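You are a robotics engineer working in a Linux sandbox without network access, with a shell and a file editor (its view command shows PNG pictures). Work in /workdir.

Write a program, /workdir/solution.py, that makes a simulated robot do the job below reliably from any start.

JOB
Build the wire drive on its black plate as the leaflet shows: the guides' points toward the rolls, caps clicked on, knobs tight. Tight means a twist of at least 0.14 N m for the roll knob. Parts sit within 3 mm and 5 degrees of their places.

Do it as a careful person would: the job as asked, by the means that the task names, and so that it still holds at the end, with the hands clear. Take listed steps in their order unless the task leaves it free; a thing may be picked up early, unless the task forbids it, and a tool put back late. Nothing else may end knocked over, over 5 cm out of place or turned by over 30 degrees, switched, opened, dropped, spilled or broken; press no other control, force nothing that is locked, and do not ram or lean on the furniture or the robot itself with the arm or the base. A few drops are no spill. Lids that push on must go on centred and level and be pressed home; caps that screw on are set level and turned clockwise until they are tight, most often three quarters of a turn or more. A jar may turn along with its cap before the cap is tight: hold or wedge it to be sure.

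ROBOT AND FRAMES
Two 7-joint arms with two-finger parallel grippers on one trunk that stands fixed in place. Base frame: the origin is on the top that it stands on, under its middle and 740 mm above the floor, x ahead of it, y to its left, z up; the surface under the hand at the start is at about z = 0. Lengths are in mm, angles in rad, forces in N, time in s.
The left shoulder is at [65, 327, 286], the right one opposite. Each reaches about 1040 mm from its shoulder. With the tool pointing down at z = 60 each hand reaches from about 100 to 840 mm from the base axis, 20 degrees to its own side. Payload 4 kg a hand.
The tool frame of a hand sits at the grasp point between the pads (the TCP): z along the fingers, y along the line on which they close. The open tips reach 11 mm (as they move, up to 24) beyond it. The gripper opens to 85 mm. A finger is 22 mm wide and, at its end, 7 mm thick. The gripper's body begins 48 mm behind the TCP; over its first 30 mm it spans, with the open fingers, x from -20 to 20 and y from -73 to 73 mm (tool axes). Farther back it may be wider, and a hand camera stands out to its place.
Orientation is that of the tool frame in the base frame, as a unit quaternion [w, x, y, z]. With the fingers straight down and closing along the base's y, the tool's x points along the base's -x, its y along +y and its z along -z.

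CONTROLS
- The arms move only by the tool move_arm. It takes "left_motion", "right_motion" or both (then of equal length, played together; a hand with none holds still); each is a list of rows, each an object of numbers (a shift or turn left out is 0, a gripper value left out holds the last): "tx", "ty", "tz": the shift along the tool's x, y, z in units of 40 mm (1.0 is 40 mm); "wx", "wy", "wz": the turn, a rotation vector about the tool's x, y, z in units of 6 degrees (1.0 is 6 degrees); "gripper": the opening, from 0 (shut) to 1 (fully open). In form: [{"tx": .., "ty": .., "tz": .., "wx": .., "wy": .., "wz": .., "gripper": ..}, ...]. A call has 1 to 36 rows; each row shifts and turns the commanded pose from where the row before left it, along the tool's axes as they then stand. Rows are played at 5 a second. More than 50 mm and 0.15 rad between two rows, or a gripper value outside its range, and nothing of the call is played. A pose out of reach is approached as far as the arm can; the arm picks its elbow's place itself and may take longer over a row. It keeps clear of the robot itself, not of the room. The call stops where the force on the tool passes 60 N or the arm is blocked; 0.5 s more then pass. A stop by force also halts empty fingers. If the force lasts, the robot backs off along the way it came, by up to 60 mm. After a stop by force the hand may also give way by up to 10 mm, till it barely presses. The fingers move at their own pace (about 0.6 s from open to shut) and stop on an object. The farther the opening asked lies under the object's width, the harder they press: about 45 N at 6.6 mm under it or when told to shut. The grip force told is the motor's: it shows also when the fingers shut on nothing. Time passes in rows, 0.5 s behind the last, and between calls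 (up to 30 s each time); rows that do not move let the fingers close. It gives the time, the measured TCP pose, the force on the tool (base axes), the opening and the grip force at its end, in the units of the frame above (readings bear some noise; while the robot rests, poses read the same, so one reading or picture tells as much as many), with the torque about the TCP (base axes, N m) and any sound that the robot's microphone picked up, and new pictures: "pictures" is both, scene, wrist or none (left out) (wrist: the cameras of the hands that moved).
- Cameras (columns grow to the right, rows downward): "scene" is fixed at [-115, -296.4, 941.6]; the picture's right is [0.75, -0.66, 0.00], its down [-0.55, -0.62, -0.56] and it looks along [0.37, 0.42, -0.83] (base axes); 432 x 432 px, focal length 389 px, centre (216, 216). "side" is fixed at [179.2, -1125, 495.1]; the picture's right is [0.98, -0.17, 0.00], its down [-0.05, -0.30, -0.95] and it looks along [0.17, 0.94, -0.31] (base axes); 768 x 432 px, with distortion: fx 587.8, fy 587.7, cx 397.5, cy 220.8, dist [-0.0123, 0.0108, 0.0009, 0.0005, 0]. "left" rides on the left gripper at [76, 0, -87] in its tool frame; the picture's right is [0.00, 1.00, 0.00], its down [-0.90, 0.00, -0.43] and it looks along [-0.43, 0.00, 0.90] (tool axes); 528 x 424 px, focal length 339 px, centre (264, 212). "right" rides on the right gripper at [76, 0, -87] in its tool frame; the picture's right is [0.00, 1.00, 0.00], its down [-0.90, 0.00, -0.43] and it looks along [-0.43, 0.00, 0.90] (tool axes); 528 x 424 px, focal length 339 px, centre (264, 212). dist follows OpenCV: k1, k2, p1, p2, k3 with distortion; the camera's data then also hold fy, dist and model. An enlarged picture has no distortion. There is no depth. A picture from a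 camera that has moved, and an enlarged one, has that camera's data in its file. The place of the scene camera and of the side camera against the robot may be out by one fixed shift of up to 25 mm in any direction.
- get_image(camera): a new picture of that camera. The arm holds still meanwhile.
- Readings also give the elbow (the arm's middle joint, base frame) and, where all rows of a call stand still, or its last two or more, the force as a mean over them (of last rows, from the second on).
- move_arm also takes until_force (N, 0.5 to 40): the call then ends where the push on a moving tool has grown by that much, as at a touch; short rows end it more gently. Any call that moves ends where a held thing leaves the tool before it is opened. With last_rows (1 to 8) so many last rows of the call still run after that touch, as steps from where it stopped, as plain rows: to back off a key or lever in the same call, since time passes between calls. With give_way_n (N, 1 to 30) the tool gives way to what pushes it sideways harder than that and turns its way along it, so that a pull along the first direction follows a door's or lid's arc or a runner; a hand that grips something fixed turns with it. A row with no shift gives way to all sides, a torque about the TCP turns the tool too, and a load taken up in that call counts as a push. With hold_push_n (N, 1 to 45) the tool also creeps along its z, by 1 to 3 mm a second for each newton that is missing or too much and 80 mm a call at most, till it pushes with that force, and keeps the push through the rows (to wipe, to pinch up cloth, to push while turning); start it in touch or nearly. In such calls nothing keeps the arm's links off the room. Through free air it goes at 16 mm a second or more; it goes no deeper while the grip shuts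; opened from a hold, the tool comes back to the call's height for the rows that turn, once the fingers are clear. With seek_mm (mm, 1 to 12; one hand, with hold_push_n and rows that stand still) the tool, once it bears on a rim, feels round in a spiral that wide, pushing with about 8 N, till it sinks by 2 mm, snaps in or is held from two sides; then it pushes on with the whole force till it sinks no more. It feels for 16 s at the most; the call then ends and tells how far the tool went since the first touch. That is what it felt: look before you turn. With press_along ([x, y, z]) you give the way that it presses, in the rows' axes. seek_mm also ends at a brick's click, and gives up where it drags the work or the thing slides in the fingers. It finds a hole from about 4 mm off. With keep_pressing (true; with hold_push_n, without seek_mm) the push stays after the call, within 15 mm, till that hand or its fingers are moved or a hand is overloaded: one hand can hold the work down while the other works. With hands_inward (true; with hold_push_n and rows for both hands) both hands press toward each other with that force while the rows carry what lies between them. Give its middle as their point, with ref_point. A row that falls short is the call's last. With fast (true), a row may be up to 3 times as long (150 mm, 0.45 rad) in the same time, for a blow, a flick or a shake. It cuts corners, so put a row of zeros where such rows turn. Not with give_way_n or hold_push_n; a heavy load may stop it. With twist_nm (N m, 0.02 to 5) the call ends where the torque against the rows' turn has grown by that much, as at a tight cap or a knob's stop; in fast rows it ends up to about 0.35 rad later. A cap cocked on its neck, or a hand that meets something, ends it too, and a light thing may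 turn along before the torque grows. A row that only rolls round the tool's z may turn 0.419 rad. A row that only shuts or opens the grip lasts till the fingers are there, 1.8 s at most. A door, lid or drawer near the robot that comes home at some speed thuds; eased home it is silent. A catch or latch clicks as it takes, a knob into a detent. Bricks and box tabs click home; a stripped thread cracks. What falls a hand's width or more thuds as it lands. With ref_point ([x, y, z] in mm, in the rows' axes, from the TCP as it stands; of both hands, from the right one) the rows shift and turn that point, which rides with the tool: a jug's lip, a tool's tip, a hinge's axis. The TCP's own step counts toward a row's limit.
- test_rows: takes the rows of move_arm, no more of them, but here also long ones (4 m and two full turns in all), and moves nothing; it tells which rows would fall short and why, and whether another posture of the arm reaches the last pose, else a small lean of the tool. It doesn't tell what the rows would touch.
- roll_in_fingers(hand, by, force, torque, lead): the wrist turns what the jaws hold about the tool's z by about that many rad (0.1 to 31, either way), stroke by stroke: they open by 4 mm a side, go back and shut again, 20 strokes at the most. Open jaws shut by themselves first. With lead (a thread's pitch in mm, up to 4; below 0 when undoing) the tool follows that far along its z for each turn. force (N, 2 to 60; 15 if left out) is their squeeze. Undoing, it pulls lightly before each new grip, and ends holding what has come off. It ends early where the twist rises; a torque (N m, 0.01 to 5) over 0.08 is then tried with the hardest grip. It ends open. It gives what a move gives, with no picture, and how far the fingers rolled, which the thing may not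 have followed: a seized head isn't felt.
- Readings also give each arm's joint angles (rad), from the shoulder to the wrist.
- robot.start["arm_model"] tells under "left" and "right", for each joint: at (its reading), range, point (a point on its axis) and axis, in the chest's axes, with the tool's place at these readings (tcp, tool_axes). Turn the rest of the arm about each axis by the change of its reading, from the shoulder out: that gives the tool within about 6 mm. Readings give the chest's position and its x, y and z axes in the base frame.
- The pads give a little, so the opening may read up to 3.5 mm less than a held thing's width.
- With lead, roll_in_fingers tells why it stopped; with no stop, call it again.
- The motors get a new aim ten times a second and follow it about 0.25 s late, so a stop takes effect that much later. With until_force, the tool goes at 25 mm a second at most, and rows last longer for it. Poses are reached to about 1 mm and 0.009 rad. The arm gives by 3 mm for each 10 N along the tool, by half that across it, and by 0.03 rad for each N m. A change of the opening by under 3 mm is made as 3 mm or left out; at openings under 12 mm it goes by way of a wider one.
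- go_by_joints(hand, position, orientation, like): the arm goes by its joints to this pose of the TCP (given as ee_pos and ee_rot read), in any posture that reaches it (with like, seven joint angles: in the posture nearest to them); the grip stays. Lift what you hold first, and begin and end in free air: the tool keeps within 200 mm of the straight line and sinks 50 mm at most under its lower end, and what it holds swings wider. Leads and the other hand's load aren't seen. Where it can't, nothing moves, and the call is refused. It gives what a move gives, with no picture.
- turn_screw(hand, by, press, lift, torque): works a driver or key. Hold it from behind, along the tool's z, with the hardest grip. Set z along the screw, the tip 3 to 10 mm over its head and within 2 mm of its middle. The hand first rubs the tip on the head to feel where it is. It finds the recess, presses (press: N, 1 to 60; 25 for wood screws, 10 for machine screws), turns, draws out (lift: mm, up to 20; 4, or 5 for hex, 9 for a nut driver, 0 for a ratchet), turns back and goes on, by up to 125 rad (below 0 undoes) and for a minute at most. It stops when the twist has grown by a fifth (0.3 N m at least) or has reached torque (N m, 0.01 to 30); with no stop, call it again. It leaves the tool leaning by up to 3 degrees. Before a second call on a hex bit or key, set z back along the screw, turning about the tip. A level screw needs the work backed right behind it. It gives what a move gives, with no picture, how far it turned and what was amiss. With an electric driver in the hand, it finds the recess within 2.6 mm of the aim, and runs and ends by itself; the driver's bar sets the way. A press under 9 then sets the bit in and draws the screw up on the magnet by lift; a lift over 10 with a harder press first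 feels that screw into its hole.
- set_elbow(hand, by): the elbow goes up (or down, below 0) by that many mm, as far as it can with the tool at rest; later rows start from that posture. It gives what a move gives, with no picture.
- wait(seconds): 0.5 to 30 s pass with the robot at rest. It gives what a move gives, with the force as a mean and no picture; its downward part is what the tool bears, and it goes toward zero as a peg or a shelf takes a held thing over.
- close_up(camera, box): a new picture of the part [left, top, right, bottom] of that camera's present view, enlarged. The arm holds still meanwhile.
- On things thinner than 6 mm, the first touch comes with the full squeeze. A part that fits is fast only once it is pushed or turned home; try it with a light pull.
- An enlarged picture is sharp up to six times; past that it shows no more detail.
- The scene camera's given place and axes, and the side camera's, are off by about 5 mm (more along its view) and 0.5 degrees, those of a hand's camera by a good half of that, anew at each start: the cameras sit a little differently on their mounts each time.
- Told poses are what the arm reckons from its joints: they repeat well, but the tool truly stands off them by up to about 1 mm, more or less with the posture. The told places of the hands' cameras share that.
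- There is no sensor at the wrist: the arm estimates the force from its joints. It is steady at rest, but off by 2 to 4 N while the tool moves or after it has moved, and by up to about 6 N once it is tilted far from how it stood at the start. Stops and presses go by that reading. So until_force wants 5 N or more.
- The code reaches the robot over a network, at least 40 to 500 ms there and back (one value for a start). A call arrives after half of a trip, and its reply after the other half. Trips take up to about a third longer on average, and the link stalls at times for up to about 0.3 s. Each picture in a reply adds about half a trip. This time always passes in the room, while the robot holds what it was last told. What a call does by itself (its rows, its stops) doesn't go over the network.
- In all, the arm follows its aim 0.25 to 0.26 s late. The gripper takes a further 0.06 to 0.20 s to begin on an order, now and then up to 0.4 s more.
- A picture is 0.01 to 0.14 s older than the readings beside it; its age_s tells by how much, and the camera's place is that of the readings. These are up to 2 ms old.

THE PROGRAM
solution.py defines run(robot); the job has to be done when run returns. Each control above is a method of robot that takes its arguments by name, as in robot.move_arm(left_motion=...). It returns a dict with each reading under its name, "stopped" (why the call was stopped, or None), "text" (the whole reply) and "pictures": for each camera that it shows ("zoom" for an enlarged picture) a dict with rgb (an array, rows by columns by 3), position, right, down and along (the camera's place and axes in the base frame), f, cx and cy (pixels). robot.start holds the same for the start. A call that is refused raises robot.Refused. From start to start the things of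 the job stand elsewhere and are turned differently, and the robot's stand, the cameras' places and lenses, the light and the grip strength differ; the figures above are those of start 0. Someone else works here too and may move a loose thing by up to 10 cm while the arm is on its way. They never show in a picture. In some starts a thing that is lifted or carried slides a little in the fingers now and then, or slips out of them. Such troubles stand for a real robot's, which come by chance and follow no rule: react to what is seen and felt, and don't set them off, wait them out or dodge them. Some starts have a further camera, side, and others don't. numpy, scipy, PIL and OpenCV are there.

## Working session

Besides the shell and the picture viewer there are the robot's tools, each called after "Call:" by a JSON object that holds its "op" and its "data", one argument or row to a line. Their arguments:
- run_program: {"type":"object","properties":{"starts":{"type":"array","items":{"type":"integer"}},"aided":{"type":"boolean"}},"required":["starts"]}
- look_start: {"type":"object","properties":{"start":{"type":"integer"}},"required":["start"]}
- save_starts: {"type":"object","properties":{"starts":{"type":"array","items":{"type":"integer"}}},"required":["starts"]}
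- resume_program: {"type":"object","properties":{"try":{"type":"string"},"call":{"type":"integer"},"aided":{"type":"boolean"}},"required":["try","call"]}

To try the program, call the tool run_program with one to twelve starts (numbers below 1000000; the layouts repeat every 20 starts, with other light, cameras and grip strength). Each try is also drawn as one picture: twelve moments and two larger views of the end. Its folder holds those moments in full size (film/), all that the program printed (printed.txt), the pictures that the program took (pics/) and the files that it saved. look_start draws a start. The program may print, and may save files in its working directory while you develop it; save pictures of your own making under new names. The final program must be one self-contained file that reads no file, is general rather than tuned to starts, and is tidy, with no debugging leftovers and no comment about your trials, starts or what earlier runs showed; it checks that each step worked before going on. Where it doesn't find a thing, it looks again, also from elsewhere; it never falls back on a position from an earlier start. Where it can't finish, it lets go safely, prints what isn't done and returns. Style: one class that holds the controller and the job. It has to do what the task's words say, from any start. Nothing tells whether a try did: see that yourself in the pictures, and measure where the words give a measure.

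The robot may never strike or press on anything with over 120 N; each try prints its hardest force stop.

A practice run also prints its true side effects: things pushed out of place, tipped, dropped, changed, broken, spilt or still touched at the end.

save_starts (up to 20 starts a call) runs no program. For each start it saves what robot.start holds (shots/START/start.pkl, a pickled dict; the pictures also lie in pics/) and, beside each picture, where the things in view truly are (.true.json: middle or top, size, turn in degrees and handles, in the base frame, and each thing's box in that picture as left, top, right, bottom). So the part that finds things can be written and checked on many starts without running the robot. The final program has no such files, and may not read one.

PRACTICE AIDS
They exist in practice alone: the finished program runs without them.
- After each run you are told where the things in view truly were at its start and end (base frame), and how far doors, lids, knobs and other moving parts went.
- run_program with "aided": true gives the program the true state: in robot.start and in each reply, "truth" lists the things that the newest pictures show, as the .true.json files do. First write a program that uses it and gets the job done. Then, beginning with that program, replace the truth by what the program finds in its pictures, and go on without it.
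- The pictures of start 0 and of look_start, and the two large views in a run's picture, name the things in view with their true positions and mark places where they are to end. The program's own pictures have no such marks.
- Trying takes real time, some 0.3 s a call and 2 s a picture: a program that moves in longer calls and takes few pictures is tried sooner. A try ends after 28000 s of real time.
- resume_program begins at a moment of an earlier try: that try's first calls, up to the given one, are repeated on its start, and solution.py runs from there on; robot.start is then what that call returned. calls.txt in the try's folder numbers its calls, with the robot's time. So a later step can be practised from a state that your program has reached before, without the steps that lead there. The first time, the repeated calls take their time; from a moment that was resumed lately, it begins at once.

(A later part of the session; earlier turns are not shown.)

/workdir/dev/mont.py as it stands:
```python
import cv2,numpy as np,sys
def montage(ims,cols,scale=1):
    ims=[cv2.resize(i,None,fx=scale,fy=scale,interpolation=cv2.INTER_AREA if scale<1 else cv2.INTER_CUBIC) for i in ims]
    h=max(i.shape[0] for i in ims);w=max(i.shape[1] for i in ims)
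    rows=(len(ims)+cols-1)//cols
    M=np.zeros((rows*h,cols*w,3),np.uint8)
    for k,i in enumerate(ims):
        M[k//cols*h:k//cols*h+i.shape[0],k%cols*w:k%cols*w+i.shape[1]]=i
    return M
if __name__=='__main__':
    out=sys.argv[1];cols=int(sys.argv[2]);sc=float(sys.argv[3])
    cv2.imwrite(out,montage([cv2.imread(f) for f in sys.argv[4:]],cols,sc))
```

```bash
cd /workdir && sed -n 360,700p src/c_job.py
```

```text
        found = identify(close, part.name, part.spot)
        self.forget(part)
        if found is None:
            self.duds.append(part.spot)
            return False
        part.name, pose, part.rest = found
        part.spot, part.yaw = np.r_[pose[:2], part.spot[2]], pose[3]
        part.votes, part.error = Counter({part.name: 10}), 0.5
        self.note(part)
        return True

    def best_grip(self, name):
        """The best grip on a part of this kind: on the plate, on the table, or one that may have been misnamed."""
        named = [part for part in self.loose if part.name == name]
        alike = [part for part in self.loose if part.yaw is None and KINDS[part.name].colour == KINDS[name].colour]
        in_the_way = [part for part in named if part.spot[2] > 0]
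        return next(filter(None, (best_of(map(self.grip_on, parts)) for parts in (in_the_way, named, alike))), None)

    def approach(self, grip):
        """Brings the open hand over the part."""
        self.use(grip.hand)
        if abs(self.opening() - grip.opening) > 3:
            self.set_opening(grip.opening)
        if not self.travel(raised(grip.pose, HOVER)):
            self.barred.append(grip)
            raise RuntimeError(f"the {grip.hand} hand can't get to the {grip.part.name} that way")

    def pick(self, name, grip):
        """Takes a part of this kind from the table."""
        self.approach(grip)
        if not self.inspect(grip.part) or grip.part.name != name:
            raise RuntimeError(f"the {name} isn't where it was seen")
        self.grasp(grip.part)

    def grasp(self, part):
        """Grips a part that has been measured, and lifts it."""
        grip = self.grip_on(part, SIDES if part.rest.tilt else [self.hand])
        if grip is None:
            raise RuntimeError(f"the {self.hand} hand has no room round the {part.name}")
        self.approach(grip)
        self.forget(part)
        self.glide(raised(grip.pose, 30))
        if not self.glide(grip.pose, until_force=12):
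            self.barred.append(grip)
        else:
            self.set_opening(0)
            if -3.5 < self.opening() - grip.width < 2:
                (at, axes), (tilt, twist) = self.tool(), attitude(part, grip.pose.yaw)
                foot = (on_axis(part, 0) - at) @ axes * [1, 0, 1]
                self.hold = Hold(part.name, foot, wrapped(self.pose().lean - tilt), twist, self.opening())
        if not self.hold:
            self.set_opening(grip.opening)
        self.glide(raised(grip.pose, HOVER))
        if not self.hold:
            raise RuntimeError(f"the fingers missed the {part.name}")
        self.check_hold()

    def look_round(self):
        """Looks over the table round the hand, from as high as it comes on the spot."""
        at = self.pose().at
        poses = [self.view_pose(at * [1, 1, 0], 340, yaw, 25) for yaw in yaws_for(self.hand, at, 30)]
        poses = [pose for pose in poses if ease(self.hand, pose) > 20 and self.room([pose], self.opening()) > 25]
        if poses and self.travel(min(poses, key=lambda pose: abs(pose.yaw - self.pose().yaw))):
            self.look()

    def search_plate(self, name):
        """Looks on and round the plate for a part that may have fallen there."""
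        self.set_opening(85)
        views = self.circle_plate()
        for view in views:
            view.fingers |= shadow_of(view, *(cylinder_corners(*cylinder) for cylinder in self.fittings()))
        spot = find_on_plate(views, name, self.plate)
        if spot is not None:
            self.note(new_part(name, spot, 2.0))

    def search(self, name):
        """Looks over the table again until a part of this kind can be gripped."""
        self.sought = name
        for _ in range(2):
            for spots, hand in itertools.product(SCANS, sorted(SIDES, key=lambda hand: hand != self.hand)):
                for x, y, yaw in spots:
                    self.use(hand)
                    self.scan(x, SIDES[hand] * y, SIDES[hand] * yaw)
                    if grip := self.best_grip(name):
                        return grip
            self.duds, self.barred = [], []
            self.search_plate(name)
        return self.best_grip(name)

    # ---- carrying

    def check_hold(self):
        """Fails if the opening shows that the part has left the fingers."""
        if abs(self.opening() - self.hold.width) > 4:
            name = self.hold.name
            self.release()
            raise RuntimeError(f"the {name} slipped out of the fingers")

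    def carry(self, goal):
        arrived = self.travel(goal)
        self.check_hold()
        if not arrived:
            raise RuntimeError(f"the hand can't get there with the {self.hold.name}")

    def measure_hold(self, view):
        """Finds where the part sits in the fingers now; tells whether it showed clearly."""
        hold, (at, axes), upright = self.hold, self.tool(), tool_axes(0, 0)
        radius, height = KINDS[hold.name].body[-1]
        middle = hold.foot + 0.6 * height * tool_axes(0, hold.lean)[2]
        span = 2 * radius + 24 + height * abs(np.sin(np.radians(hold.lean)))
        close = reframed(self.zoom(view, at + axes @ middle, span), at, axes @ upright)
        pose, share = measure_held(close, hold.name, np.r_[upright @ hold.foot, hold.twist, 0, -hold.lean])
        if share > 0.5:
            self.hold = hold._replace(foot=upright @ pose[:3], lean=-pose[5], twist=pose[3])
        return share > 0.5

    def release(self):
        self.set_opening(self.hold.width + 8)
        self.hold = None

    def free_spot(self):
        """The nearest pose that stands the held part where an upright hand can take it again."""
        hold, now = self.hold, self.pose()
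        spots = np.array([(x, y, 0.0) for x in range(140, 540, 20) for y in range(-480, 500, 20)])
        spots = spots[self.distances(spots + 5 * UP) > KINDS[hold.name].reach + 28]
        for spot in sorted(spots, key=lambda spot: np.linalg.norm(spot - now.at)):
            handy = 290 < np.linalg.norm((spot - SHOULDER[self.hand])[:2]) < 600
            if handy and self.distances(spot[None] + 100 * UP) > 75:
                for yaw in sorted(yaws_for(self.hand, spot, 30), key=lambda yaw: abs(yaw - now.yaw)):
                    pose = landing_pose(hold, spot, yaw)
                    if ease(self.hand, pose) > 25 and self.room([pose, raised(pose, HOVER)], hold.width + 8) > 8:
                        return spot, pose
        raise RuntimeError(f"there is no free spot for the {hold.name}")

    def put_down(self):
        """Stands the held part on the table."""
        spot, pose = self.free_spot()
        self.carry(raised(pose, HOVER))
        self.measure_hold(self.look())
        spot, pose = self.free_spot()
        self.carry(raised(pose, HOVER))
        self.glide(raised(pose, 25))
        self.glide(raised(pose, -14), until_force=6)
        self.loose.append(new_part(self.hold.name, spot, 3 + abs(self.hold.lean - pose.lean) / 4))
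        self.release()
        self.glide(raised(pose, HOVER))

    # ---- fitting

    def seats(self, place):
        """The hand's poses that have the held part home in its place, the best one first."""
        foot, period = placed(self.plate, place.foot), KINDS[place.kind].period
        first = self.plate[3] + (place.facing - self.hold.twist if period else 0)
        options = []
        for yaw in yaws_for(self.hand, foot, period or 15, first):
            pose = carry_pose(self.hold, foot, yaw)
            slack = min(ease(self.hand, pose), ease(self.hand, raised(pose, HOVER)))
            room = self.room([raised(pose, z) for z in (0, 10, 25)], self.hold.width + 8)
            if slack > 0 and room > 0:
                options.append((min(room, 5) + min(slack, 80) / 20 - abs(yaw - self.pose().yaw) / 150, pose))
        return [pose for _, pose in sorted(options, key=lambda option: -option[0])]

    def locate_plate(self, view):
        """The plate's frame as this very view has it."""
        state, share = fit_edges([view], plate_edges, self.plate, [1, 1, 0, 0.3], (2, 1.2, 0.9), 0.2)
        return state[:4] if share > 0.35 else self.plate

    def line_up(self, place):
        """Brings the held part over its place and looks at both; gives the hand's pose for home."""
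        seats = self.seats(place)
        if not seats:
            raise RuntimeError(f"the hand can't reach the place of the {place.name}")
        self.carry(raised(seats[0], 58 - place.foot[2]))
        view = self.look()
        if not self.measure_hold(view) or abs(self.hold.lean) > UPRIGHT:
            raise RuntimeError(f"the {place.kind} sits askew in the fingers")
        plate, yaw = self.locate_plate(view), seats[0].yaw
        if KINDS[place.kind].period:
            yaw += wrapped(plate[3] + place.facing - self.hold.twist - yaw, KINDS[place.kind].period)
        return carry_pose(self.hold, placed(plate, place.foot), yaw)

    def push_home(self, home, place):
        """Lowers the part gently, helps it where it sticks and presses it down; tells whether it went in."""
        entry = place.entry - place.foot[2]
        down = home.at[2] + 4 + (THREAD if place.kind == "knob" else 0)
        for gap in (8, 3):
            self.glide(raised(home, entry + gap))
        self.check_hold()
        self.sounds = ""
        self.creep(home, entry + 3, -1)
        if self.pose().at[2] > down:
            self.play([{"tz": 0}] * 4, hold_push_n=8, seek_mm=2.5)
        if self.pose().at[2] > down:
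            self.rock()
        if self.pose().at[2] < down:
            self.play([{"tz": 0}] * 8, hold_push_n={"cap": 18, "knob": 6}.get(place.kind, 12))
        self.check_hold()
        return self.pose().at[2] < down

    def rock(self):
        """Rocks the part to and fro about its middle under a light push, which frees it where it has wedged."""
        middle = self.hold.foot + KINDS[self.hold.name].body[-1][1] / 2 * tool_axes(0, self.hold.lean)[2]
        rows = [{"wy": 0.2 * way} for way in [1] * 6 + [-1] * 12 + [1] * 6 + [0] * 3]
        self.play(rows, hold_push_n=8, ref_point=middle.tolist())

    def click_on(self):
        """Presses the cap harder if it hasn't clicked yet; tells whether it is fast, by ear or by a light pull."""
        if "snap" not in self.sounds:
            self.play([{"tz": 0}] * 8, hold_push_n=36)
        return "snap" in self.sounds or not self.creep(self.pose(), 0, 6)

    def roll(self, way):
        """Turns the knob one way until that ends by itself; gives the turns made, or 0 if there was no end."""
        turns = 0.0
        for _ in range(6):
            self.reading = self.robot.roll_in_fingers(hand=self.hand, by=25 * way, torque=TIGHT, lead=PITCH * way)
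            turns += abs(self.reading.get("fingers rolled", 0)) / (2 * np.pi)
            if self.reading["stopped"]:
                return turns
        return 0.0

    def screw_down(self):
        """Tells whether the knob came tight at the end of its thread; if not, it is taken off again."""
        if self.roll(1) * PITCH > 0.75 * THREAD:
            return True
        self.roll(-1)
        return False

    def confirm(self, place):
        """Tells whether the part is seen home in its place, from where the hand is or else from another side."""
        foot, (radius, height) = placed(self.plate, place.foot), KINDS[place.kind].body[-1]
        others = [Pose(foot + 100 * UP, self.pose().yaw + turn, 0.0) for turn in (70, -70, 140, -140)]
        for pose in [None] + [pose for pose in others if ease(self.hand, pose) > 0][:2]:
            if pose is None or self.travel(pose):
                close = self.zoom(self.look(), foot + 0.6 * height * UP, 2 * radius + 30)
                seen, share = measure_at_home(close, place.kind, foot, self.plate[3] + place.facing)
                if share > 0.6 and np.linalg.norm(seen[:3] - foot) < 2.5:
                    return True
        return False

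    def fit(self, place):
        """Puts the held part into its place."""
        home = self.line_up(place)
        fasten = {"cap": self.click_on, "knob": self.screw_down}.get(place.kind)
        self.unsettled = place
        went_in = self.push_home(home, place) and (fasten is None or fasten())
        if went_in:
            self.release()
        self.glide(self.pose()._replace(at=home.at + (62 - place.foot[2]) * UP))
        if not went_in:
            self.check_hold()
            raise RuntimeError(f"the {place.kind} doesn't go in")
        if fasten is None and not self.confirm(place):
            raise RuntimeError(f"the {place.kind} doesn't sit as it should")
        self.built.append(place)
        self.unsettled = None

    def clear(self, place):
        """Feels for a part that was left on this place, and puts it back on the table."""
        part = new_part(place.kind, placed(self.plate, place.foot), 3.0, self.plate[3] + place.facing)
        for _ in range(3):
            with suppress(RuntimeError):
                self.grasp(part)
            if self.hold:
                self.put_down()
                return

    def recover(self, name):
        """Clears up after a step that failed: the part goes back on the table, or is looked for."""
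        place, self.unsettled, self.sought = self.unsettled, None, name
        self.glide(lifted(self.hand, self.pose(), 165))
        if self.hold:
            self.put_down()
        else:
            self.look_round()
        if place:
            self.clear(place)
        wanted = sum(other.kind == name and other not in self.built for other in PLACES)
        if sum(part.name == name for part in self.loose) < wanted:
            self.search_plate(name)

    def install(self, place):
        """Fetches and fits one part, starting over where something goes wrong; tells whether it is in."""
        self.sought = None
        for _ in range(14):
            try:
                if not self.hold:
                    grip = self.best_grip(place.kind) or self.search(place.kind)
                    if grip is None:
                        print(f"No {place.kind} is to be seen within reach.")
                        return False
                    self.pick(place.kind, grip)
                if abs(self.hold.lean) > UPRIGHT:
                    self.sought = place.kind
                    self.put_down()
                else:
                    self.fit(place)
                    return True
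            except (RuntimeError, self.robot.Refused) as trouble:
                print(f"Starting over with the {place.name}: {trouble}.")
                with suppress(RuntimeError, self.robot.Refused):
                    self.recover(place.kind)
        return False

    def build(self):
        """Does the whole job, and ends with both hands empty and parked."""
        try:
            self.survey()
            for place in PLACES:
                if not self.install(place):
                    break
        except (RuntimeError, self.robot.Refused) as trouble:
            print(f"Stopped: {trouble}.")
        if self.hold:
            self.glide(raised(self.pose(), -self.pose().at[2]), until_force=6)
            self.release()
        if len(self.built) < len(PLACES):
            print("Not fitted:", ", ".join(place.name for place in PLACES if place not in self.built))
        self.park()


def run(robot):
    WireDriveBuilder(robot).build()
```

```bash
cd /workdir && cat dev/harness.py dev/x_recover.py dev/story.py dev/show.py
```

```text
# ---- DEV HARNESS
import pickle as _pk, time as _tm, traceback as _tb, os as _os
np.set_printoptions(suppress=True, precision=2, linewidth=200)
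_LOG = []; _REC = []; _FITS = []; _ST = dict(depth=0, n=0, t=0.0)
def _log(*a): _LOG.append(f"{_ST['n']:4d} {_ST['t']:6.1f} " + '  ' * _ST['depth'] + ' '.join(_fmt(x) for x in a))
def _fmt(x):
    if isinstance(x, Place): return x.name
    if isinstance(x, Pose): return f"P({x.at[0]:.1f},{x.at[1]:.1f},{x.at[2]:.1f},y{x.yaw:.1f},l{x.lean:.1f})"
    if isinstance(x, Grip): return f'G({x.merit:.1f},{_fmt(x.part)},{x.hand},{_fmt(x.pose)},{x.width},{x.opening})'
    if isinstance(x, Hold): return f"H({x.name},{x.foot},l{x.lean:.1f},t{x.twist:.1f},w{x.width})"
    if isinstance(x, SimpleNamespace): return 'view' if hasattr(x, 'rgb') else f"<{x.name} {x.spot[:2].round(1)}{' T%.0f/%.0f' % x.rest[:2] if x.rest.tilt else ''}>"
    if isinstance(x, (float, np.floating)): return f"{x:.2f}"
    if isinstance(x, (list, tuple)): return '[' + ' '.join(_fmt(y) for y in x[:20]) + ']'
    return str(x)
class _Spy:
    def __init__(s, r): s._r = r; s.start = r.start; s.Refused = r.Refused; _REC.append(('start', {}, _pack(r.start)))
    def __getattr__(s, name):
        def call(**kw):
            try: rep = getattr(s._r, name)(**kw)
            except s.Refused as e:
                _REC.append((name, kw, str(e))); _log('REFUSED', name, e); raise
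            _ST['n'] += 1; _ST['t'] = rep.get('t', _ST['t']); _REC.append((name, kw, _pack(rep)))
            h = kw.get('hand') or kw.get('camera') or ('left' if 'left_motion' in kw else 'right')
            if h + '_ee_pos' in rep:
                o = {k: v for k, v in kw.items() if not k.endswith('motion') and k != 'hand'}
                rows = kw.get(h + '_motion', [])
                extra = {k: v for k, v in rep.items() if not k.startswith(('left_', 'right_', 'chest', 'left joints', 'right joints', 'stopped in')) and k not in ('text', 't', 'pictures', 'truth') and v is not None}
                _log('>', name[:4], h[0], len(rows), '' if name == 'go_by_joints' else o or '', str(rep[h + '_ee_pos']).replace(',', ''), 'F', str(rep[h + '_wrist_force']).replace(',', ''), 'w', str(rep[h + '_width']), 'j', ' '.join(f'{x:.1f}' for x in rep[h + '_joint angles']), {k: (v[:70] if isinstance(v, str) else v) for k, v in extra.items()} or '')
                if name == 'roll_in_fingers' or 'seek_mm' in kw: _log('  TEXT', [l for l in rep['text'].split('\n') if not l.startswith(('left_', 'right_', 'chest', 'left joints', 'right joints'))])
            elif name == 'test_rows': _log('> test', rep['text'][:200])
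            else: _log('>', name)
            return rep
        return call
def _pack(rep):
    rep = dict(rep)
    rep['pictures'] = {k: {**p, 'rgb': cv2.imencode('.png', p['rgb'], [cv2.IMWRITE_PNG_COMPRESSION, 1])[1]} for k, p in (rep.get('pictures') or {}).items()}
    return rep
def _wrap(name, after=None):
    f = getattr(WireDriveBuilder, name)
    def g(self, *a, **k):
        _log(name.upper(), *a); _ST['depth'] += 1
        try:
            r = f(self, *a, **k)
            if after: _log('=', after(self, r))
            return r
        except RuntimeError as e:
            _log('!!', e); raise
        finally: _ST['depth'] -= 1
    setattr(WireDriveBuilder, name, g)
for _n, _a in dict(survey=lambda s, r: [s.plate, s.leaflet, s.loose], calibrate=lambda s, r: [s.plate, s.mount[s.hand][:3], s.mount[s.hand][3:] * 1000],
                   pick=lambda s, r: s.hold, inspect=lambda s, r: [r, s.loose[-1]], rock=None, clear=None, click_on=lambda s, r: [r, s.sounds], roll=lambda s, r: r, search=lambda s, r: s.loose, travel=None, look_round=None,
                   measure_hold=lambda s, r: s.hold, locate_plate=lambda s, r: r - s.plate, fit=None, push_home=lambda s, r: r, line_up=lambda s, r: r, screw_down=None, put_down=None,
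                   install=None, recover=None, confirm=lambda s, r: r, search_plate=lambda s, r: [p for p in s.loose if p.spot[2] > 0], grasp=lambda s, r: s.hold).items():
    if hasattr(WireDriveBuilder, _n): _wrap(_n, _a)
_fit_edges = fit_edges
def fit_edges(views, model, guess, spread, reaches, blur):
    state, share = _fit_edges(views, model, guess, spread, reaches, blur)
    name = model.args[0] if hasattr(model, 'args') else 'plate'
    _log('fit_edges', name, state[:6], 'd', state[:len(guess)][:6] - np.array(guess)[:6], 'share', share)
    _FITS.append(dict(n=_ST['n'], name=name, views=views, state=state, share=share, guess=guess, spread=spread))
    return state, share
_mt = measure_tumbled
def measure_tumbled(view, name, spot):
    n = len(_LOG), len(_FITS); r = _mt(view, name, spot); del _LOG[n[0]:], _FITS[n[1]:]
    _log('tumbled', name, r[0], 'tilt', r[1].tilt, 'evidence', r[2]); return r
def run(robot):
    t0 = _tm.process_time()
    try:
        b = WireDriveBuilder(_Spy(robot)); globals()['_B'] = b
        exec(globals().get('_MAIN', 'b.build()'))
    except Exception:
        _LOG.append(_tb.format_exc()); print(_tb.format_exc()[-600:])
    if not globals().get('_REPLAY'):
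        open('log.txt', 'w').write('\n'.join(_LOG) + '\n'); _pk.dump(_REC, open('rec.pkl', 'wb'))
    print('calls', _ST['n'], 't', _ST['t'], 'cpu', round(_tm.process_time() - t0), 'troubles', [l.split('!!')[1] for l in _LOG if '!!' in l][:0])
def _let_fall(b, place, rng):
    path = b.way_to(raised(b.seats(place)[0], 58 - place.foot[2]))
    out = [(abs((p.at - b.plate[:3]) @ turned('z', b.plate[3])) - HOUSING[1])[:2].max() for p in path]
    over = [k for k, o in enumerate(out) if o < 25]
    k = over[min(int(rng.exponential(1.0)), len(over) - 1)]
    rows = b.rows(path) + [{'tz': 0}] * 2
    rows[k]['gripper'] = (b.hold.width + 10) / 85
    b.play(rows)
    _log('DROPPED', place.kind, out[k])
_line_up = WireDriveBuilder.line_up; _DONE = {}
def _sab(self, place):
    rng = _DONE.setdefault('rng', np.random.default_rng(int(self.plate[0] * 100 + self.robot.start['right_ee_pos'][0] * 10) + _SEED))
    if place not in _DONE:
        _DONE[place] = 1
        if rng.random() < _PROB and self.seats(place):
            _let_fall(self, place, rng); self.check_hold()
    return _line_up(self, place)
WireDriveBuilder.line_up = _sab
_SEED, _PROB = 5, 0.4
import builtins
def print(*a):
    if not str(a[0]).startswith('Starting'): builtins.print(*a)
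import sys,glob,re
for d in sorted(glob.glob(f'/workdir/runs/{sys.argv[1]}*')):
    L=open(d+'/log.txt').read().split('\n'); out=[]; on=False; last=''
    for k,l in enumerate(L):
        w=l.split()
        if len(w)<3: continue
        t=' '.join(w[2:])
        if w[2]=='INSTALL':
            if on: print('  ',' | '.join(out))
            out=[w[0]+' '+t[8:]]; on=False
        elif w[2]=='DROPPED': on=True; out.append('drop%.0f'%float(w[-1]))
        elif w[2]=='!!':
            on=True
            if t!=last: out.append(w[0]+':'+t[3:].replace('out of the fingers','').replace('the ','')[-34:])
            last=t; continue
        elif w[2] in('SEARCH','SEARCH_PLATE','PUT_DOWN','CLEAR','ROCK'): out.append(w[2].lower()); on=True
        elif w[2]=='tumbled': out.append('T(%s %.0f e%.0f)'%(t.split('[')[0][8:].strip()[-4:],float(w[-3]),float(w[-1]))); on=True
        elif w[2]=='=' and t.startswith('= [<') and 'SEARCH_PLATE' in ' '.join(x for x in L[max(0,k-30):k]) and len(t)<50: out.append('onplate')
        if w[2] not in('>','='): last=''
    if on: print('  ',' | '.join(out))
    print(d[-11:],L[-2][:12])
"""show.py run n1 n2 ... : montage of the pictures of these calls"""
import sys,pickle,cv2,numpy as np; sys.path.insert(0,'/workdir/dev')
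from mont import montage
R=pickle.load(open(f'/workdir/runs/{sys.argv[1]}/rec.pkl','rb')); R=[r for r in R if not isinstance(r[2],str)]
ims=[cv2.imdecode(p['rgb'],1)[...,::-1].copy() for n in sys.argv[2:] for p in R[int(n)][2]['pictures'].values()]
cv2.imwrite('/workdir/dev/m1.png',montage(ims,min(3,len(ims)),1 if len(ims)<3 else .8))
```

```bash
cd /workdir && python3 dev/story.py 030 | cut -c1-900
```

```text
   51 drive gear | drop-9 | 62:drive gear slipped  | T(gear 136 e28)
030_start10 
   112 back left gear | drop3 | 122:roll gear slipped  | T(gear 134 e8) | T(knob 150 e5) | 128:roll gear isn't where it was seen | T(gear 180 e9) | T(knob 105 e6) | 134:roll gear isn't where it was seen | T(gear 150 e8) | T(knob 107 e7) | 140:roll gear isn't where it was seen | T(gear 180 e9) | T(knob 73 e7) | 146:roll gear isn't where it was seen | T(gear 151 e9) | T(knob 29 e5) | 152:roll gear isn't where it was seen | T(gear 150 e9) | T(knob 107 e7) | 158:roll gear isn't where it was seen | T(gear 180 e8) | T(knob 148 e7) | 164:roll gear isn't where it was seen | T(gear 150 e8) | T(knob 72 e7) | 170:roll gear isn't where it was seen | T(gear 151 e9) | T(knob 110 e6) | 176:roll gear isn't where it was seen | T(gear 150 e8) | T(knob 72 e7) | 182:roll gear isn't where it was seen | T(gear 180 e9) | T(knob 106 e7) | 188:roll gear isn't where it was seen | T(gear 150 e8) | T(knob 73 e7) | 
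030_start11  205  520.1 
   51 drive gear | drop10 | 63:drive gear slipped  | T(gear 180 e35) | put_down | T(gear 135 e1) | 89:drive gear isn't where it was seen | T(gear 180 e22) | put_down | T(gear 90 e3) | 115:drive gear isn't where it was seen | T(gear 180 e33) | put_down | T(gear 148 e10) | 141:drive gear isn't where it was seen | T(gear 135 e23)
030_start12 
   74 front left gear | 83:fingers missed roll gear | drop13 | 96:roll gear slipped 
   118 front right gear | drop-5 | 132:roll gear slipped 
   157 back left gear | T(gear 73 e3) | T(knob 73 e2) | 160:roll gear isn't where it was seen | T(gear 120 e20) | T(knob 0 e9)
030_start13 
   71 front left gear | drop9 | 81:roll gear slipped 
   104 front right gear | drop-1 | 118:roll gear slipped  | search_plate
   176 back right gear | put_down
   235 right plain roll | put_down
   274 left grooved roll | drop5 | 284:grooved roll slipped 
   309 right grooved roll | put_down | drop19 | 335:grooved roll slipped 
   357 inlet guide | drop20 | 368:inlet guide slipped  | put_down | 405: can't get to inlet guide that way | put_down
   447 middle guide | put_down
   562 left knob | drop8 | 572:knob slipped  | T(gear 31 e9) | T(knob 0 e67)
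   597 right knob | T(gear 0 e29) | T(knob 93 e61)
030_start14 
   51 drive gear | drop-7 | 63:drive gear slipped  | T(gear 75 e32)
/030_start9 
```

```bash
cd /workdir && awk '$1>=176 && $1<=215' runs/030_start14/log.txt | cut -c1-210 | head -90
```

```text
 176  358.7       > close_up
 176  358.7       fit_edges roll gear [314.99 -75.47  50.02 -90.14   0.     0.  ] d [0.14 0.55 0.02 0.   0.   0.  ] share 0.81
 176  358.7       = True
 176  358.7 INSTALL back right gear
 176  358.7   PICK roll gear G(15.0,<roll gear [107.4   7.3]>,left,P(108.4,7.3,37.9,y180.0,l-12.0),21.8,31.8)
 176  358.7     TRAVEL P(108.4,7.3,107.9,y180.0,l-12.0)
 177  363.2       > move l 12  [108.5 7.9 108.6] F [0.8 0.2 0.5] w 30.0 j 1.5 0.4 0.4 2.2 -0.5 0.7 -0.8 
 177  363.2     INSPECT <roll gear [107.4   7.3]>
 178  363.2       > get_image
 179  363.2       > close_up
 179  363.2       fit_edges roll gear [107.59   6.91   0.01   0.     0.     0.  ] d [-0.15  0.1   0.01  0.    0.    0.  ] share 0.93
 179  363.2       fit_edges knob [103.69   8.39   0.02   0.     0.     0.  ] d [ 0.16 -0.22  0.02  0.    0.    0.  ] share 0.56
 179  363.2       = [True <roll gear [107.6   6.9]>]
 179  363.2     GRASP <roll gear [107.6   6.9]>
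 179  363.2       TRAVEL P(108.6,6.9,107.9,y180.0,l-12.0)
 180  365.7         > move l 3  [108.8 6.6 107.5] F [0.4 0.5 0.1] w 30.0 j 1.5 0.4 0.4 2.2 -0.5 0.7 -0.8 
 181  367.1       > move l 3  [108.5 7.4 67.8] F [1.2 0.8 -0.3] w 30.0 j 1.5 0.5 0.3 2.2 -0.6 0.6 -0.7 
 182  369.4       > move l 3 {'until_force': 12} [108.7 6.7 38.1] F [0.5 1.4 -0.1] w 30.0 j 1.4 0.6 0.3 2.2 -0.7 0.5 -0.6 
 183  370.8       > move l 1  [108.7 6.7 38.3] F [0.6 1.4 0.4] w 21.6 j 1.4 0.6 0.3 2.2 -0.7 0.5 -0.6 
 184  372.3       > move l 4  [108.6 7.6 107.4] F [0.5 1.8 -1.5] w 21.6 j 1.5 0.4 0.4 2.2 -0.5 0.7 -0.8 
 184  372.3       = H(roll gear,[ 6.76 -0.   37.72],l-11.8,t-180.0,w21.6)
 184  372.3     = H(roll gear,[ 6.76 -0.   37.72],l-11.8,t-180.0,w21.6)
 184  372.3   PUT_DOWN
 184  372.3     TRAVEL P(181.1,60.0,108.3,y180.0,l-11.8)
 185  374.1       > move l 5  [181.2 59.7 108.5] F [0.0 0.8 -1.5] w 21.6 j 1.3 0.4 0.4 2.2 -0.5 0.8 -0.5 
 186  374.1     > get_image
 186  374.1     MEASURE_HOLD view
 187  374.1       > close_up
 187  374.1       fit_edges roll gear [  -6.8     0.17  -37.72 -180.      0.     11.82] d [-0.04  0.17 -0.    0.    0.   -0.  ] share 0.97
 187  374.1       fit_edges roll gear [  -7.06    0.08  -37.57 -180.      0.     11.9 ] d [0.01 0.08 1.61 0.   0.   0.08] share 0.93
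 187  374.1       = H(roll gear,[ 6.8   0.17 37.72],l-11.8,t-180.0,w21.6)
 187  374.1     TRAVEL P(181.1,60.2,108.3,y180.0,l-11.8)
 188  376.3       > move l 3  [181.0 59.5 108.5] F [0.0 0.7 -1.4] w 21.6 j 1.3 0.4 0.4 2.2 -0.5 0.8 -0.5 
 189  377.9     > move l 4  [180.6 60.6 62.9] F [0.7 0.2 -0.8] w 21.6 j 1.2 0.5 0.4 2.2 -0.6 0.6 -0.4 
 190  380.0     > move l 3 {'until_force': 6} [181.3 60.5 38.1] F [0.6 1.8 1.4] w 21.2 j 1.2 0.6 0.3 2.3 -0.7 0.6 -0.3 {'stopped': 'stopped in row 1 (left hand): the force on the tool changed by as much'}
 191  381.6     > move l 1  [181.3 60.4 38.0] F [0.2 1.2 0.9] w 29.6 j 1.2 0.6 0.3 2.3 -0.7 0.6 -0.3 
 192  383.2     > move l 4  [181.4 60.2 109.2] F [-0.5 -0.1 0.1] w 29.6 j 1.3 0.4 0.4 2.2 -0.5 0.8 -0.5 
 192  383.2   PICK roll gear G(28.6,<roll gear [180.  60.]>,left,P(180.0,60.0,36.2,y180.0,l0.0),21.8,31.8)
 192  383.2     TRAVEL P(180.0,60.0,106.2,y180.0,l0.0)
 193  384.7       > move l 4  [179.5 60.7 105.7] F [-0.7 -0.1 0.1] w 29.6 j 1.5 0.3 0.5 2.3 -0.3 0.6 -0.8 
 193  384.7     INSPECT <roll gear [180.  60.]>
 194  384.7       > get_image
 195  384.7       > close_up
 195  384.7       fit_edges roll gear [179.93  60.19   0.03   0.     0.     0.  ] d [-0.67 -0.41  0.03  0.    0.    0.  ] share 0.98
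 195  384.7       fit_edges knob [179.12  60.94  -0.05   0.     0.     0.  ] d [-0.28 -0.26 -0.05  0.    0.    0.  ] share 0.52
 195  384.7       = [True <roll gear [179.9  60.2]>]
 195  384.7     GRASP <roll gear [179.9  60.2]>
 195  384.7       TRAVEL P(179.9,60.2,106.2,y180.0,l0.0)
 196  387.1         > move l 3  [180.2 60.0 105.8] F [-0.5 0.1 0.1] w 29.6 j 1.6 0.3 0.5 2.3 -0.3 0.6 -0.8 
 197  388.5       > move l 3  [179.6 60.2 66.2] F [-0.6 0.8 0.7] w 29.6 j 1.5 0.4 0.4 2.3 -0.4 0.4 -0.7 
 198  390.8       > move l 3 {'until_force': 12} [179.6 60.1 36.6] F [-0.3 0.6 1.0] w 29.6 j 1.4 0.5 0.3 2.3 -0.5 0.3 -0.6 
 199  392.1       > move l 1  [179.6 59.9 36.6] F [-0.5 0.1 1.1] w 21.2 j 1.4 0.5 0.3 2.3 -0.5 0.3 -0.6 
 200  393.7       > move l 4  [180.6 60.0 106.5] F [1.1 0.9 -1.5] w 21.2 j 1.5 0.3 0.5 2.3 -0.3 0.6 -0.8 
 200  393.7       = H(roll gear,[ 0.33  0.   36.6 ],l-0.0,t-180.0,w21.2)
 200  393.7     = H(roll gear,[ 0.33  0.   36.6 ],l-0.0,t-180.0,w21.2)
 200  393.7   FIT back right gear
 200  393.7     LINE_UP back right gear
 200  393.7       TRAVEL P(314.3,-145.4,144.6,y179.9,l-0.0)
 201  396.3         > move l 9  [315.4 -144.5 143.5] F [0.7 1.0 -0.6] w 21.2 j 1.4 0.7 0.5 1.4 -0.4 1.1 -0.8 
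 202  396.3       > get_image
 202  396.3       MEASURE_HOLD view
 203  396.3         > close_up
 203  396.3         fit_edges roll gear [  -0.61    0.01  -36.61 -180.      0.      0.  ] d [-0.28  0.01 -0.01  0.    0.   -0.  ] share 0.91
 203  396.3         fit_edges roll gear [  -0.33    0.04  -37.05 -180.      0.      0.07] d [0.   0.04 1.05 0.   0.   0.07] share 0.92
 203  396.3         = H(roll gear,[ 0.61  0.01 36.61],l-0.0,t-180.0,w21.2)
 203  396.3       LOCATE_PLATE view
 203  396.3         fit_edges plate [ 276.64 -110.46   50.    -90.05    0.      0.  ] d [ 0.38 -0.13  0.    0.09] share 0.99
 203  396.3         = [ 0.38 -0.13  0.    0.09]
 203  396.3       = P(314.5,-145.5,86.6,y179.9,l-0.0)
 203  396.3     PUSH_HOME P(314.5,-145.5,86.6,y179.9,l-0.0) back right gear
 204  398.6       > move l 3  [313.8 -145.6 127.7] F [1.3 0.4 -0.6] w 21.2 j 1.4 0.7 0.5 1.4 -0.4 1.1 -0.8 
 205  400.0       > move l 3  [315.3 -145.1 122.2] F [1.6 -0.2 -0.7] w 21.2 j 1.4 0.7 0.5 1.5 -0.4 1.0 -0.8 
 206  407.9       > move l 36 {'until_force': 5} [314.5 -145.7 86.6] F [0.3 1.0 2.4] w 21.2 j 1.3 0.8 0.5 1.5 -0.4 1.0 -0.8 
 207  410.3       > move l 8 {'hold_push_n': 12} [314.5 -145.7 86.6] F [-1.4 3.6 10.3] w 21.2 j 1.3 0.8 0.5 1.5 -0.4 1.0 -0.8 
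 207  410.3       = True
 208  412.3     > move l 1  [314.3 -145.4 86.6] F [0.2 0.8 0.1] w 29.6 j 1.3 0.8 0.5 1.5 -0.4 1.0 -0.8 
 209  413.8     > move l 4  [314.6 -145.5 143.1] F [0.0 0.7 -0.2] w 29.6 j 1.4 0.7 0.5 1.4 -0.4 1.1 -0.8 
 209  413.8     CONFIRM back right gear
 210  413.8       > get_image
 211  413.8       > close_up
 211  413.8       fit_edges roll gear [ 314.33 -145.45   50.08  -90.14    0.      0.  ] d [-0.35 -0.02  0.08  0.    0.    0.  ] share 0.91
 211  413.8       = True
 211  413.8 INSTALL left plain roll
 211  413.8   PICK plain roll G(27.7,<plain roll [ 356.2 -400.8]>,right,P(356.2,-400.8,25.4,y-315.0,l0.0),40,50)
 212  417.3     > move l 8  [314.4 -145.8 344.5] F [0.0 -0.2 -0.1] w 29.6 j 1.3 0.6 0.5 1.0 -0.3 1.6 -0.9 
 213  424.1     > go_b l 0  [249.9 539.9 345.5] F [0.1 -0.1 -0.2] w 29.6 j -0.9 -0.1 -0.0 1.8 -0.0 1.4 0.8 
 214  425.2     > move r 1  [250.0 -540.0 344.9] F [0.0 -1.4 0.1] w 50.0 j -0.9 -0.1 -0.0 1.8 0.0 1.4 0.8 
 214  425.2     TRAVEL P(356.2,-400.8,95.4,y-315.0,l0.0)
 215  434.6       > go_b r 0  [356.3 -400.9 344.9] F [-0.6 -0.8 -0.1] w 50.0 j -0.6 -0.0 -0.3 1.7 -0.0 1.4 -2.1 
```

```bash
cd /workdir && awk '$1>=60 && $1<=118' runs/030_start12/log.txt | cut -c1-190 | grep -v '> go_b' | head -120
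```

```text
  60  103.9       > move r 1  [242.9 56.1 36.0] F [0.8 -0.1 -0.2] w 21.6 j 1.3 0.7 0.2 1.9 -0.2 0.6 -1.7 
  61  105.3       > move r 4  [242.3 55.5 105.8] F [0.0 -0.2 -2.7] w 21.6 j 1.3 0.5 0.3 1.9 -0.2 0.8 -1.7 
  61  105.3       = H(drive gear,[ 0.23  0.   36.  ],l-0.4,t277.6,w21.6)
  61  105.3     = H(drive gear,[ 0.23  0.   36.  ],l-0.4,t277.6,w21.6)
  61  105.3   FIT drive gear
  62  107.7     > move r 8  [342.0 -8.8 144.2] F [0.1 0.8 -1.8] w 32.0 j 0.9 0.5 0.1 1.8 -0.1 0.9 -0.9 
  62  107.7     DROPPED drive gear 10.34
  63  109.0     > move r 1  [341.9 -8.8 144.1] F [0.1 0.7 -1.8] w 29.2 j 0.9 0.5 0.1 1.8 -0.1 0.9 -0.9 
  63  109.0     !! the drive gear slipped out of the fingers
  63  109.0   RECOVER drive gear
  64  110.2     > move r 3  [342.3 -8.5 164.9] F [0.2 0.0 -2.6] w 29.2 j 0.9 0.4 0.1 1.8 -0.1 0.9 -0.9 
  64  110.2     LOOK_ROUND
  64  110.2       TRAVEL P(313.4,-7.7,229.5,y-180.0,l25.0)
  65  112.2         > move r 7  [313.3 -7.9 230.1] F [0.1 -0.3 -2.3] w 29.2 j 1.4 0.2 0.2 2.0 0.5 0.8 -1.5 
  66  112.2       > get_image
  66  112.2   PICK drive gear G(27.7,<drive gear [245.6  16.8]>,right,P(245.6,16.8,36.2,y-180.0,l0.0),21.8,31.8)
  66  112.2     TRAVEL P(245.6,16.8,106.2,y-180.0,l0.0)
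  67  114.6       > move r 7  [245.6 16.6 105.6] F [0.3 -0.6 -1.3] w 29.2 j 1.1 0.5 -0.0 2.0 -0.0 0.7 -1.1 
  67  114.6     INSPECT <drive gear [245.6  16.8]>
  68  114.6       > get_image
  69  114.6       > close_up
  69  114.6       fit_edges drive gear [249.72  29.46   0.06  21.57   0.     0.  ] d [ 0.01  0.2   0.06 -2.43  0.    0.  ] share 0.52
  69  114.6       tumbled drive gear [250.82  28.77   1.05   7.49   0.     0.  ] tilt 180 evidence 35.11
  69  114.6       = [True <drive gear [250.8  28.8] T180/0>]
  69  114.6     GRASP <drive gear [250.8  28.8] T180/0>
  70  128.3       > move r 1  [245.6 16.6 105.8] F [0.3 -0.5 -1.2] w 63.2 j 1.1 0.5 -0.0 2.0 -0.0 0.7 -1.1 
  70  128.3       TRAVEL P(241.5,34.1,105.7,y-210.0,l46.0)
  71  131.8         > move r 12  [241.5 34.3 105.3] F [-0.7 -1.5 0.2] w 63.2 j 1.8 0.8 0.4 1.8 0.5 1.1 -2.4 
  72  133.2       > move r 3  [241.3 33.9 66.2] F [-0.1 -1.4 -0.9] w 63.2 j 1.8 0.9 0.3 1.8 0.5 1.0 -2.4 
  73  135.4       > move r 3 {'until_force': 12} [241.2 33.8 35.4] F [-0.6 -1.2 0.6] w 63.2 j 1.8 1.0 0.3 1.8 0.5 1.0 -2.5 
  74  137.1       > move r 1  [241.2 34.0 35.5] F [-0.5 -1.5 0.6] w 52.0 j 1.8 1.0 0.3 1.8 0.5 0.9 -2.5 
  75  138.5       > move r 4  [241.9 33.6 105.5] F [-2.0 0.7 -4.0] w 52.0 j 1.8 0.8 0.3 1.8 0.5 1.1 -2.4 
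  75  138.5       = H(drive gear,[ 0.14 -0.   15.13],l-134.2,t217.5,w52.0)
  75  138.5     = H(drive gear,[ 0.14 -0.   15.13],l-134.2,t217.5,w52.0)
  75  138.5   PUT_DOWN
  75  138.5     TRAVEL P(219.7,51.7,106.7,y-30.0,l-50.0)
  76  146.3       > move r 36  [219.9 52.0 345.2] F [-1.7 -2.1 -4.2] w 52.0 j 1.4 0.6 -0.5 1.4 0.9 1.9 0.7 
  77  148.6       > move r 8  [219.0 50.9 106.6] F [-0.4 -1.4 -2.6] w 52.0 j 1.4 0.9 -0.4 1.6 0.9 1.5 0.3 
  78  148.6     > get_image
  78  148.6     MEASURE_HOLD view
  79  148.6       > close_up
  79  148.6       fit_edges drive gear [  0.52  -0.91 -15.09 218.34   0.   134.16] d [ 0.65 -0.91  0.04  0.85  0.   -0.03] share 0.36
  79  148.6       fit_edges drive gear [-10.35   0.11  -4.37 218.55   0.   134.07] d [ 0.    0.11  0.83  1.05  0.   -0.12] share 0.31
  79  148.6       fit_edges drive gear [ -9.1    0.42 -25.03 217.96   0.    98.4 ] d [ 0.01 -0.18 -0.19  0.47  0.    0.2 ] share 0.47
  79  148.6       = H(drive gear,[ 0.14 -0.   15.13],l-134.2,t217.5,w52.0)
  79  148.6     TRAVEL P(199.7,71.7,106.7,y-30.0,l-50.0)
  80  150.7       > set_ r 0 {'by': 200} [219.0 50.8 107.0] F [-0.1 -0.5 -3.2] w 52.0 j 1.6 0.9 -0.1 1.7 0.7 1.3 0.5 {'right hand out of reach, approached as far as the arm can': 'row 1'}
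  81  151.9       > move r 3  [199.6 71.3 106.4] F [0.0 -1.5 -3.6] w 52.0 j 1.7 0.9 -0.1 1.6 0.7 1.4 0.5 
  82  153.3     > move r 4  [199.5 71.8 61.0] F [-1.7 -1.9 -2.4] w 52.0 j 1.7 1.0 -0.1 1.6 0.7 1.3 0.4 
  83  155.5     > move r 3 {'until_force': 6} [199.8 71.5 33.4] F [-1.0 -0.9 -2.6] w 52.0 j 1.7 1.0 -0.1 1.6 0.7 1.3 0.4 {'stopped': 'stopped in row 1 (right hand): the force on the tool cha
  84  157.0     > move r 1  [199.8 71.4 33.6] F [-1.4 -1.4 -1.4] w 60.5 j 1.7 1.0 -0.1 1.6 0.7 1.3 0.4 
  85  158.4     > move r 4  [199.8 72.1 106.9] F [0.2 -0.8 -1.7] w 60.5 j 1.6 0.9 -0.1 1.6 0.7 1.4 0.5 
  85  158.4   PICK drive gear G(27.0,<drive gear [220.  60.]>,right,P(220.0,60.0,36.2,y-30.0,l0.0),21.8,31.8)
  86  159.6     > move r 1  [199.8 72.1 106.8] F [0.2 -0.8 -1.7] w 32.4 j 1.6 0.9 -0.1 1.6 0.7 1.4 0.5 
  86  159.6     TRAVEL P(220.0,60.0,106.2,y-30.0,l0.0)
  87  162.4       > move r 11  [219.5 60.7 106.0] F [-0.1 0.0 -1.5] w 32.4 j 0.9 0.6 -0.5 1.9 0.4 0.8 1.1 
  87  162.4     INSPECT <drive gear [220.  60.]>
  88  162.4       > get_image
  89  162.4       > close_up
  89  162.4       fit_edges drive gear [227.26  54.3   -0.    54.19   0.     0.  ] d [ 0.06 -0.3  -0.    0.19  0.    0.  ] share 0.32
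  89  162.4       tumbled drive gear [232.25  54.2   -0.5  177.03   0.12   0.49] tilt 134.51 evidence 0.56
  89  162.4       = [False <drive gear [267.4  36.2]>]
  89  162.4     !! the drive gear isn't where it was seen
  89  162.4   RECOVER drive gear
  90  175.9     > move r 4  [220.3 60.4 165.4] F [0.3 0.2 -1.9] w 32.4 j 0.8 0.5 -0.5 1.8 0.3 0.9 1.2 
  90  175.9     LOOK_ROUND
  90  175.9       TRAVEL P(245.0,45.3,229.5,y-30.0,l25.0)
  91  177.9         > move r 7  [244.9 46.1 229.9] F [0.7 -0.2 -2.1] w 32.4 j 0.3 0.5 -0.7 1.7 -0.1 1.1 1.7 
  92  177.9       > get_image
  92  177.9   PICK drive gear G(28.9,<drive gear [263.3  40.6]>,right,P(263.3,40.6,36.2,y-30.0,l0.0),21.8,31.8)
  92  177.9     TRAVEL P(263.3,40.6,106.2,y-30.0,l0.0)
  93  179.9       > set_ r 0 {'by': 200} [243.9 45.4 229.2] F [0.7 -1.1 -1.1] w 32.4 j 0.6 0.4 -0.3 1.7 -0.3 1.1 1.9 {'right hand out of reach, approached as far as the arm can': 'row 1'}
  94  181.8       > move r 6  [264.3 41.2 107.1] F [0.2 -0.6 -1.3] w 32.4 j 1.0 0.5 -0.1 1.9 0.1 0.7 1.5 
  94  181.8     INSPECT <drive gear [263.3  40.6]>
  95  181.8       > get_image
  96  181.8       > close_up
  96  181.8       fit_edges drive gear [261.5   41.65   0.08  32.23   0.     0.  ] d [ 0.08 -0.27  0.08  2.23  0.    0.  ] share 0.52
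  96  181.8       tumbled drive gear [260.32  40.99   0.39  32.6    0.     0.  ] tilt 180 evidence 22.42
  96  181.8       = [True <drive gear [260.3  41. ] T180/0>]
  96  181.8     GRASP <drive gear [260.3  41. ] T180/0>
  97  195.4       > move r 1  [264.2 41.2 107.1] F [0.1 -0.5 -1.3] w 63.2 j 1.0 0.5 -0.1 1.9 0.1 0.7 1.5 
  97  195.4       TRAVEL P(250.0,43.8,105.0,y-195.0,l46.0)
  98  203.3         > move r 26  [249.4 42.7 103.9] F [-1.1 -0.5 -0.2] w 63.2 j 1.9 0.8 0.4 1.9 0.7 0.9 -2.4 
  99  204.5       > move r 3  [250.5 44.6 65.2] F [0.4 -1.7 0.0] w 63.2 j 1.8 0.8 0.3 1.9 0.8 0.8 -2.5 
 100  206.7       > move r 3 {'until_force': 12} [249.7 43.5 34.9] F [-0.9 -0.9 -0.3] w 63.2 j 1.8 0.9 0.2 1.9 0.8 0.8 -2.6 
 101  208.2       > move r 1  [249.7 43.8 35.2] F [-1.0 -0.9 -0.3] w 52.4 j 1.8 0.9 0.2 1.9 0.8 0.8 -2.6 
 102  209.6       > move r 4  [250.4 42.7 104.2] F [-1.5 -0.5 -3.4] w 52.4 j 1.8 0.7 0.2 1.9 0.8 0.9 -2.5 
 102  209.6       = H(drive gear,[-0.18 -0.   15.41],l-133.9,t227.6,w52.4)
 102  209.6     = H(drive gear,[-0.18 -0.   15.41],l-133.9,t227.6,w52.4)
 102  209.6   PUT_DOWN
 102  209.6     TRAVEL P(219.3,51.9,106.6,y-30.0,l-50.0)
 103  217.5       > move r 36  [220.0 52.7 306.2] F [-0.6 -1.7 -2.7] w 52.4 j 1.4 0.6 -0.4 1.5 0.8 1.8 0.7 
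 104  219.5       > move r 7  [219.6 51.9 106.9] F [1.0 -0.7 -2.8] w 52.4 j 1.4 0.9 -0.4 1.6 0.9 1.5 0.4 
 105  219.5     > get_image
 105  219.5     MEASURE_HOLD view
 106  219.5       > close_up
 106  219.5       fit_edges drive gear [  0.14  -0.1  -15.42 227.51   0.   133.89] d [-0.04 -0.1  -0.   -0.09  0.    0.  ] share 0.18
 106  219.5       fit_edges drive gear [ -7.93  -0.53  -6.85 227.11   0.   133.75] d [ 0.01  0.07  0.76 -0.49  0.   -0.14] share 0.28
 106  219.5       fit_edges drive gear [  9.73   0.67 -10.37 227.73   0.   170.33] d [ 0.02  0.07 -0.05  0.12  0.    0.44] share 0.35
 106  219.5       = H(drive gear,[-0.18 -0.   15.41],l-133.9,t227.6,w52.4)
 106  219.5     TRAVEL P(199.3,71.9,106.6,y-30.0,l-50.0)
 107  221.3       > move r 3  [199.0 72.2 106.2] F [0.7 -1.1 -2.6] w 52.4 j 1.5 0.9 -0.4 1.6 0.9 1.5 0.4 
 108  222.7     > move r 4  [199.4 71.7 62.1] F [0.2 -1.9 -2.5] w 52.4 j 1.5 1.0 -0.4 1.6 0.9 1.5 0.3 
 109  224.7     > move r 3 {'until_force': 6} [199.5 71.5 37.3] F [-0.9 -1.0 0.2] w 52.4 j 1.5 1.1 -0.4 1.6 0.9 1.4 0.3 {'stopped': 'stopped in row 1 (right hand): the force on the tool chan
 110  226.2     > move r 1  [199.5 71.5 37.2] F [-0.8 -0.8 0.1] w 60.7 j 1.5 1.1 -0.4 1.6 0.9 1.4 0.3 
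 111  227.6     > move r 4  [199.3 72.5 107.1] F [0.7 -0.9 -2.6] w 60.7 j 1.5 0.9 -0.4 1.6 0.9 1.5 0.4 
 111  227.6   PICK drive gear G(27.0,<drive gear [220.  60.]>,right,P(220.0,60.0,36.2,y-30.0,l0.0),21.8,31.8)
 112  228.9     > move r 1  [199.4 72.5 107.0] F [0.8 -1.0 -2.5] w 31.5 j 1.5 0.9 -0.4 1.6 0.9 1.5 0.4 
 112  228.9     TRAVEL P(220.0,60.0,106.2,y-30.0,l0.0)
 113  231.7       > move r 11  [219.9 59.6 106.1] F [-0.4 0.5 -1.9] w 31.5 j 0.7 0.7 -0.8 1.9 0.6 0.8 0.9 
 113  231.7     INSPECT <drive gear [220.  60.]>
 114  231.7       > get_image
 115  231.7       > close_up
 115  231.7       fit_edges drive gear [227.74  53.94   0.02  78.82   0.     0.  ] d [ 0.54 -0.06  0.02  0.82  0.    0.  ] share 0.39
 115  231.7       tumbled drive gear [ 234.55   46.12    0.12 -167.41   -0.1    -0.37] tilt 90.34 evidence 3.24
 115  231.7       = [False <drive gear [254.3  41.7]>]
 115  231.7     !! the drive gear isn't where it was seen
 115  231.7   RECOVER drive gear
 116  245.0     > move r 4  [220.6 60.0 164.5] F [0.2 0.8 -2.6] w 31.5 j 0.6 0.6 -0.8 1.8 0.5 1.0 1.0 
 116  245.0     LOOK_ROUND
```

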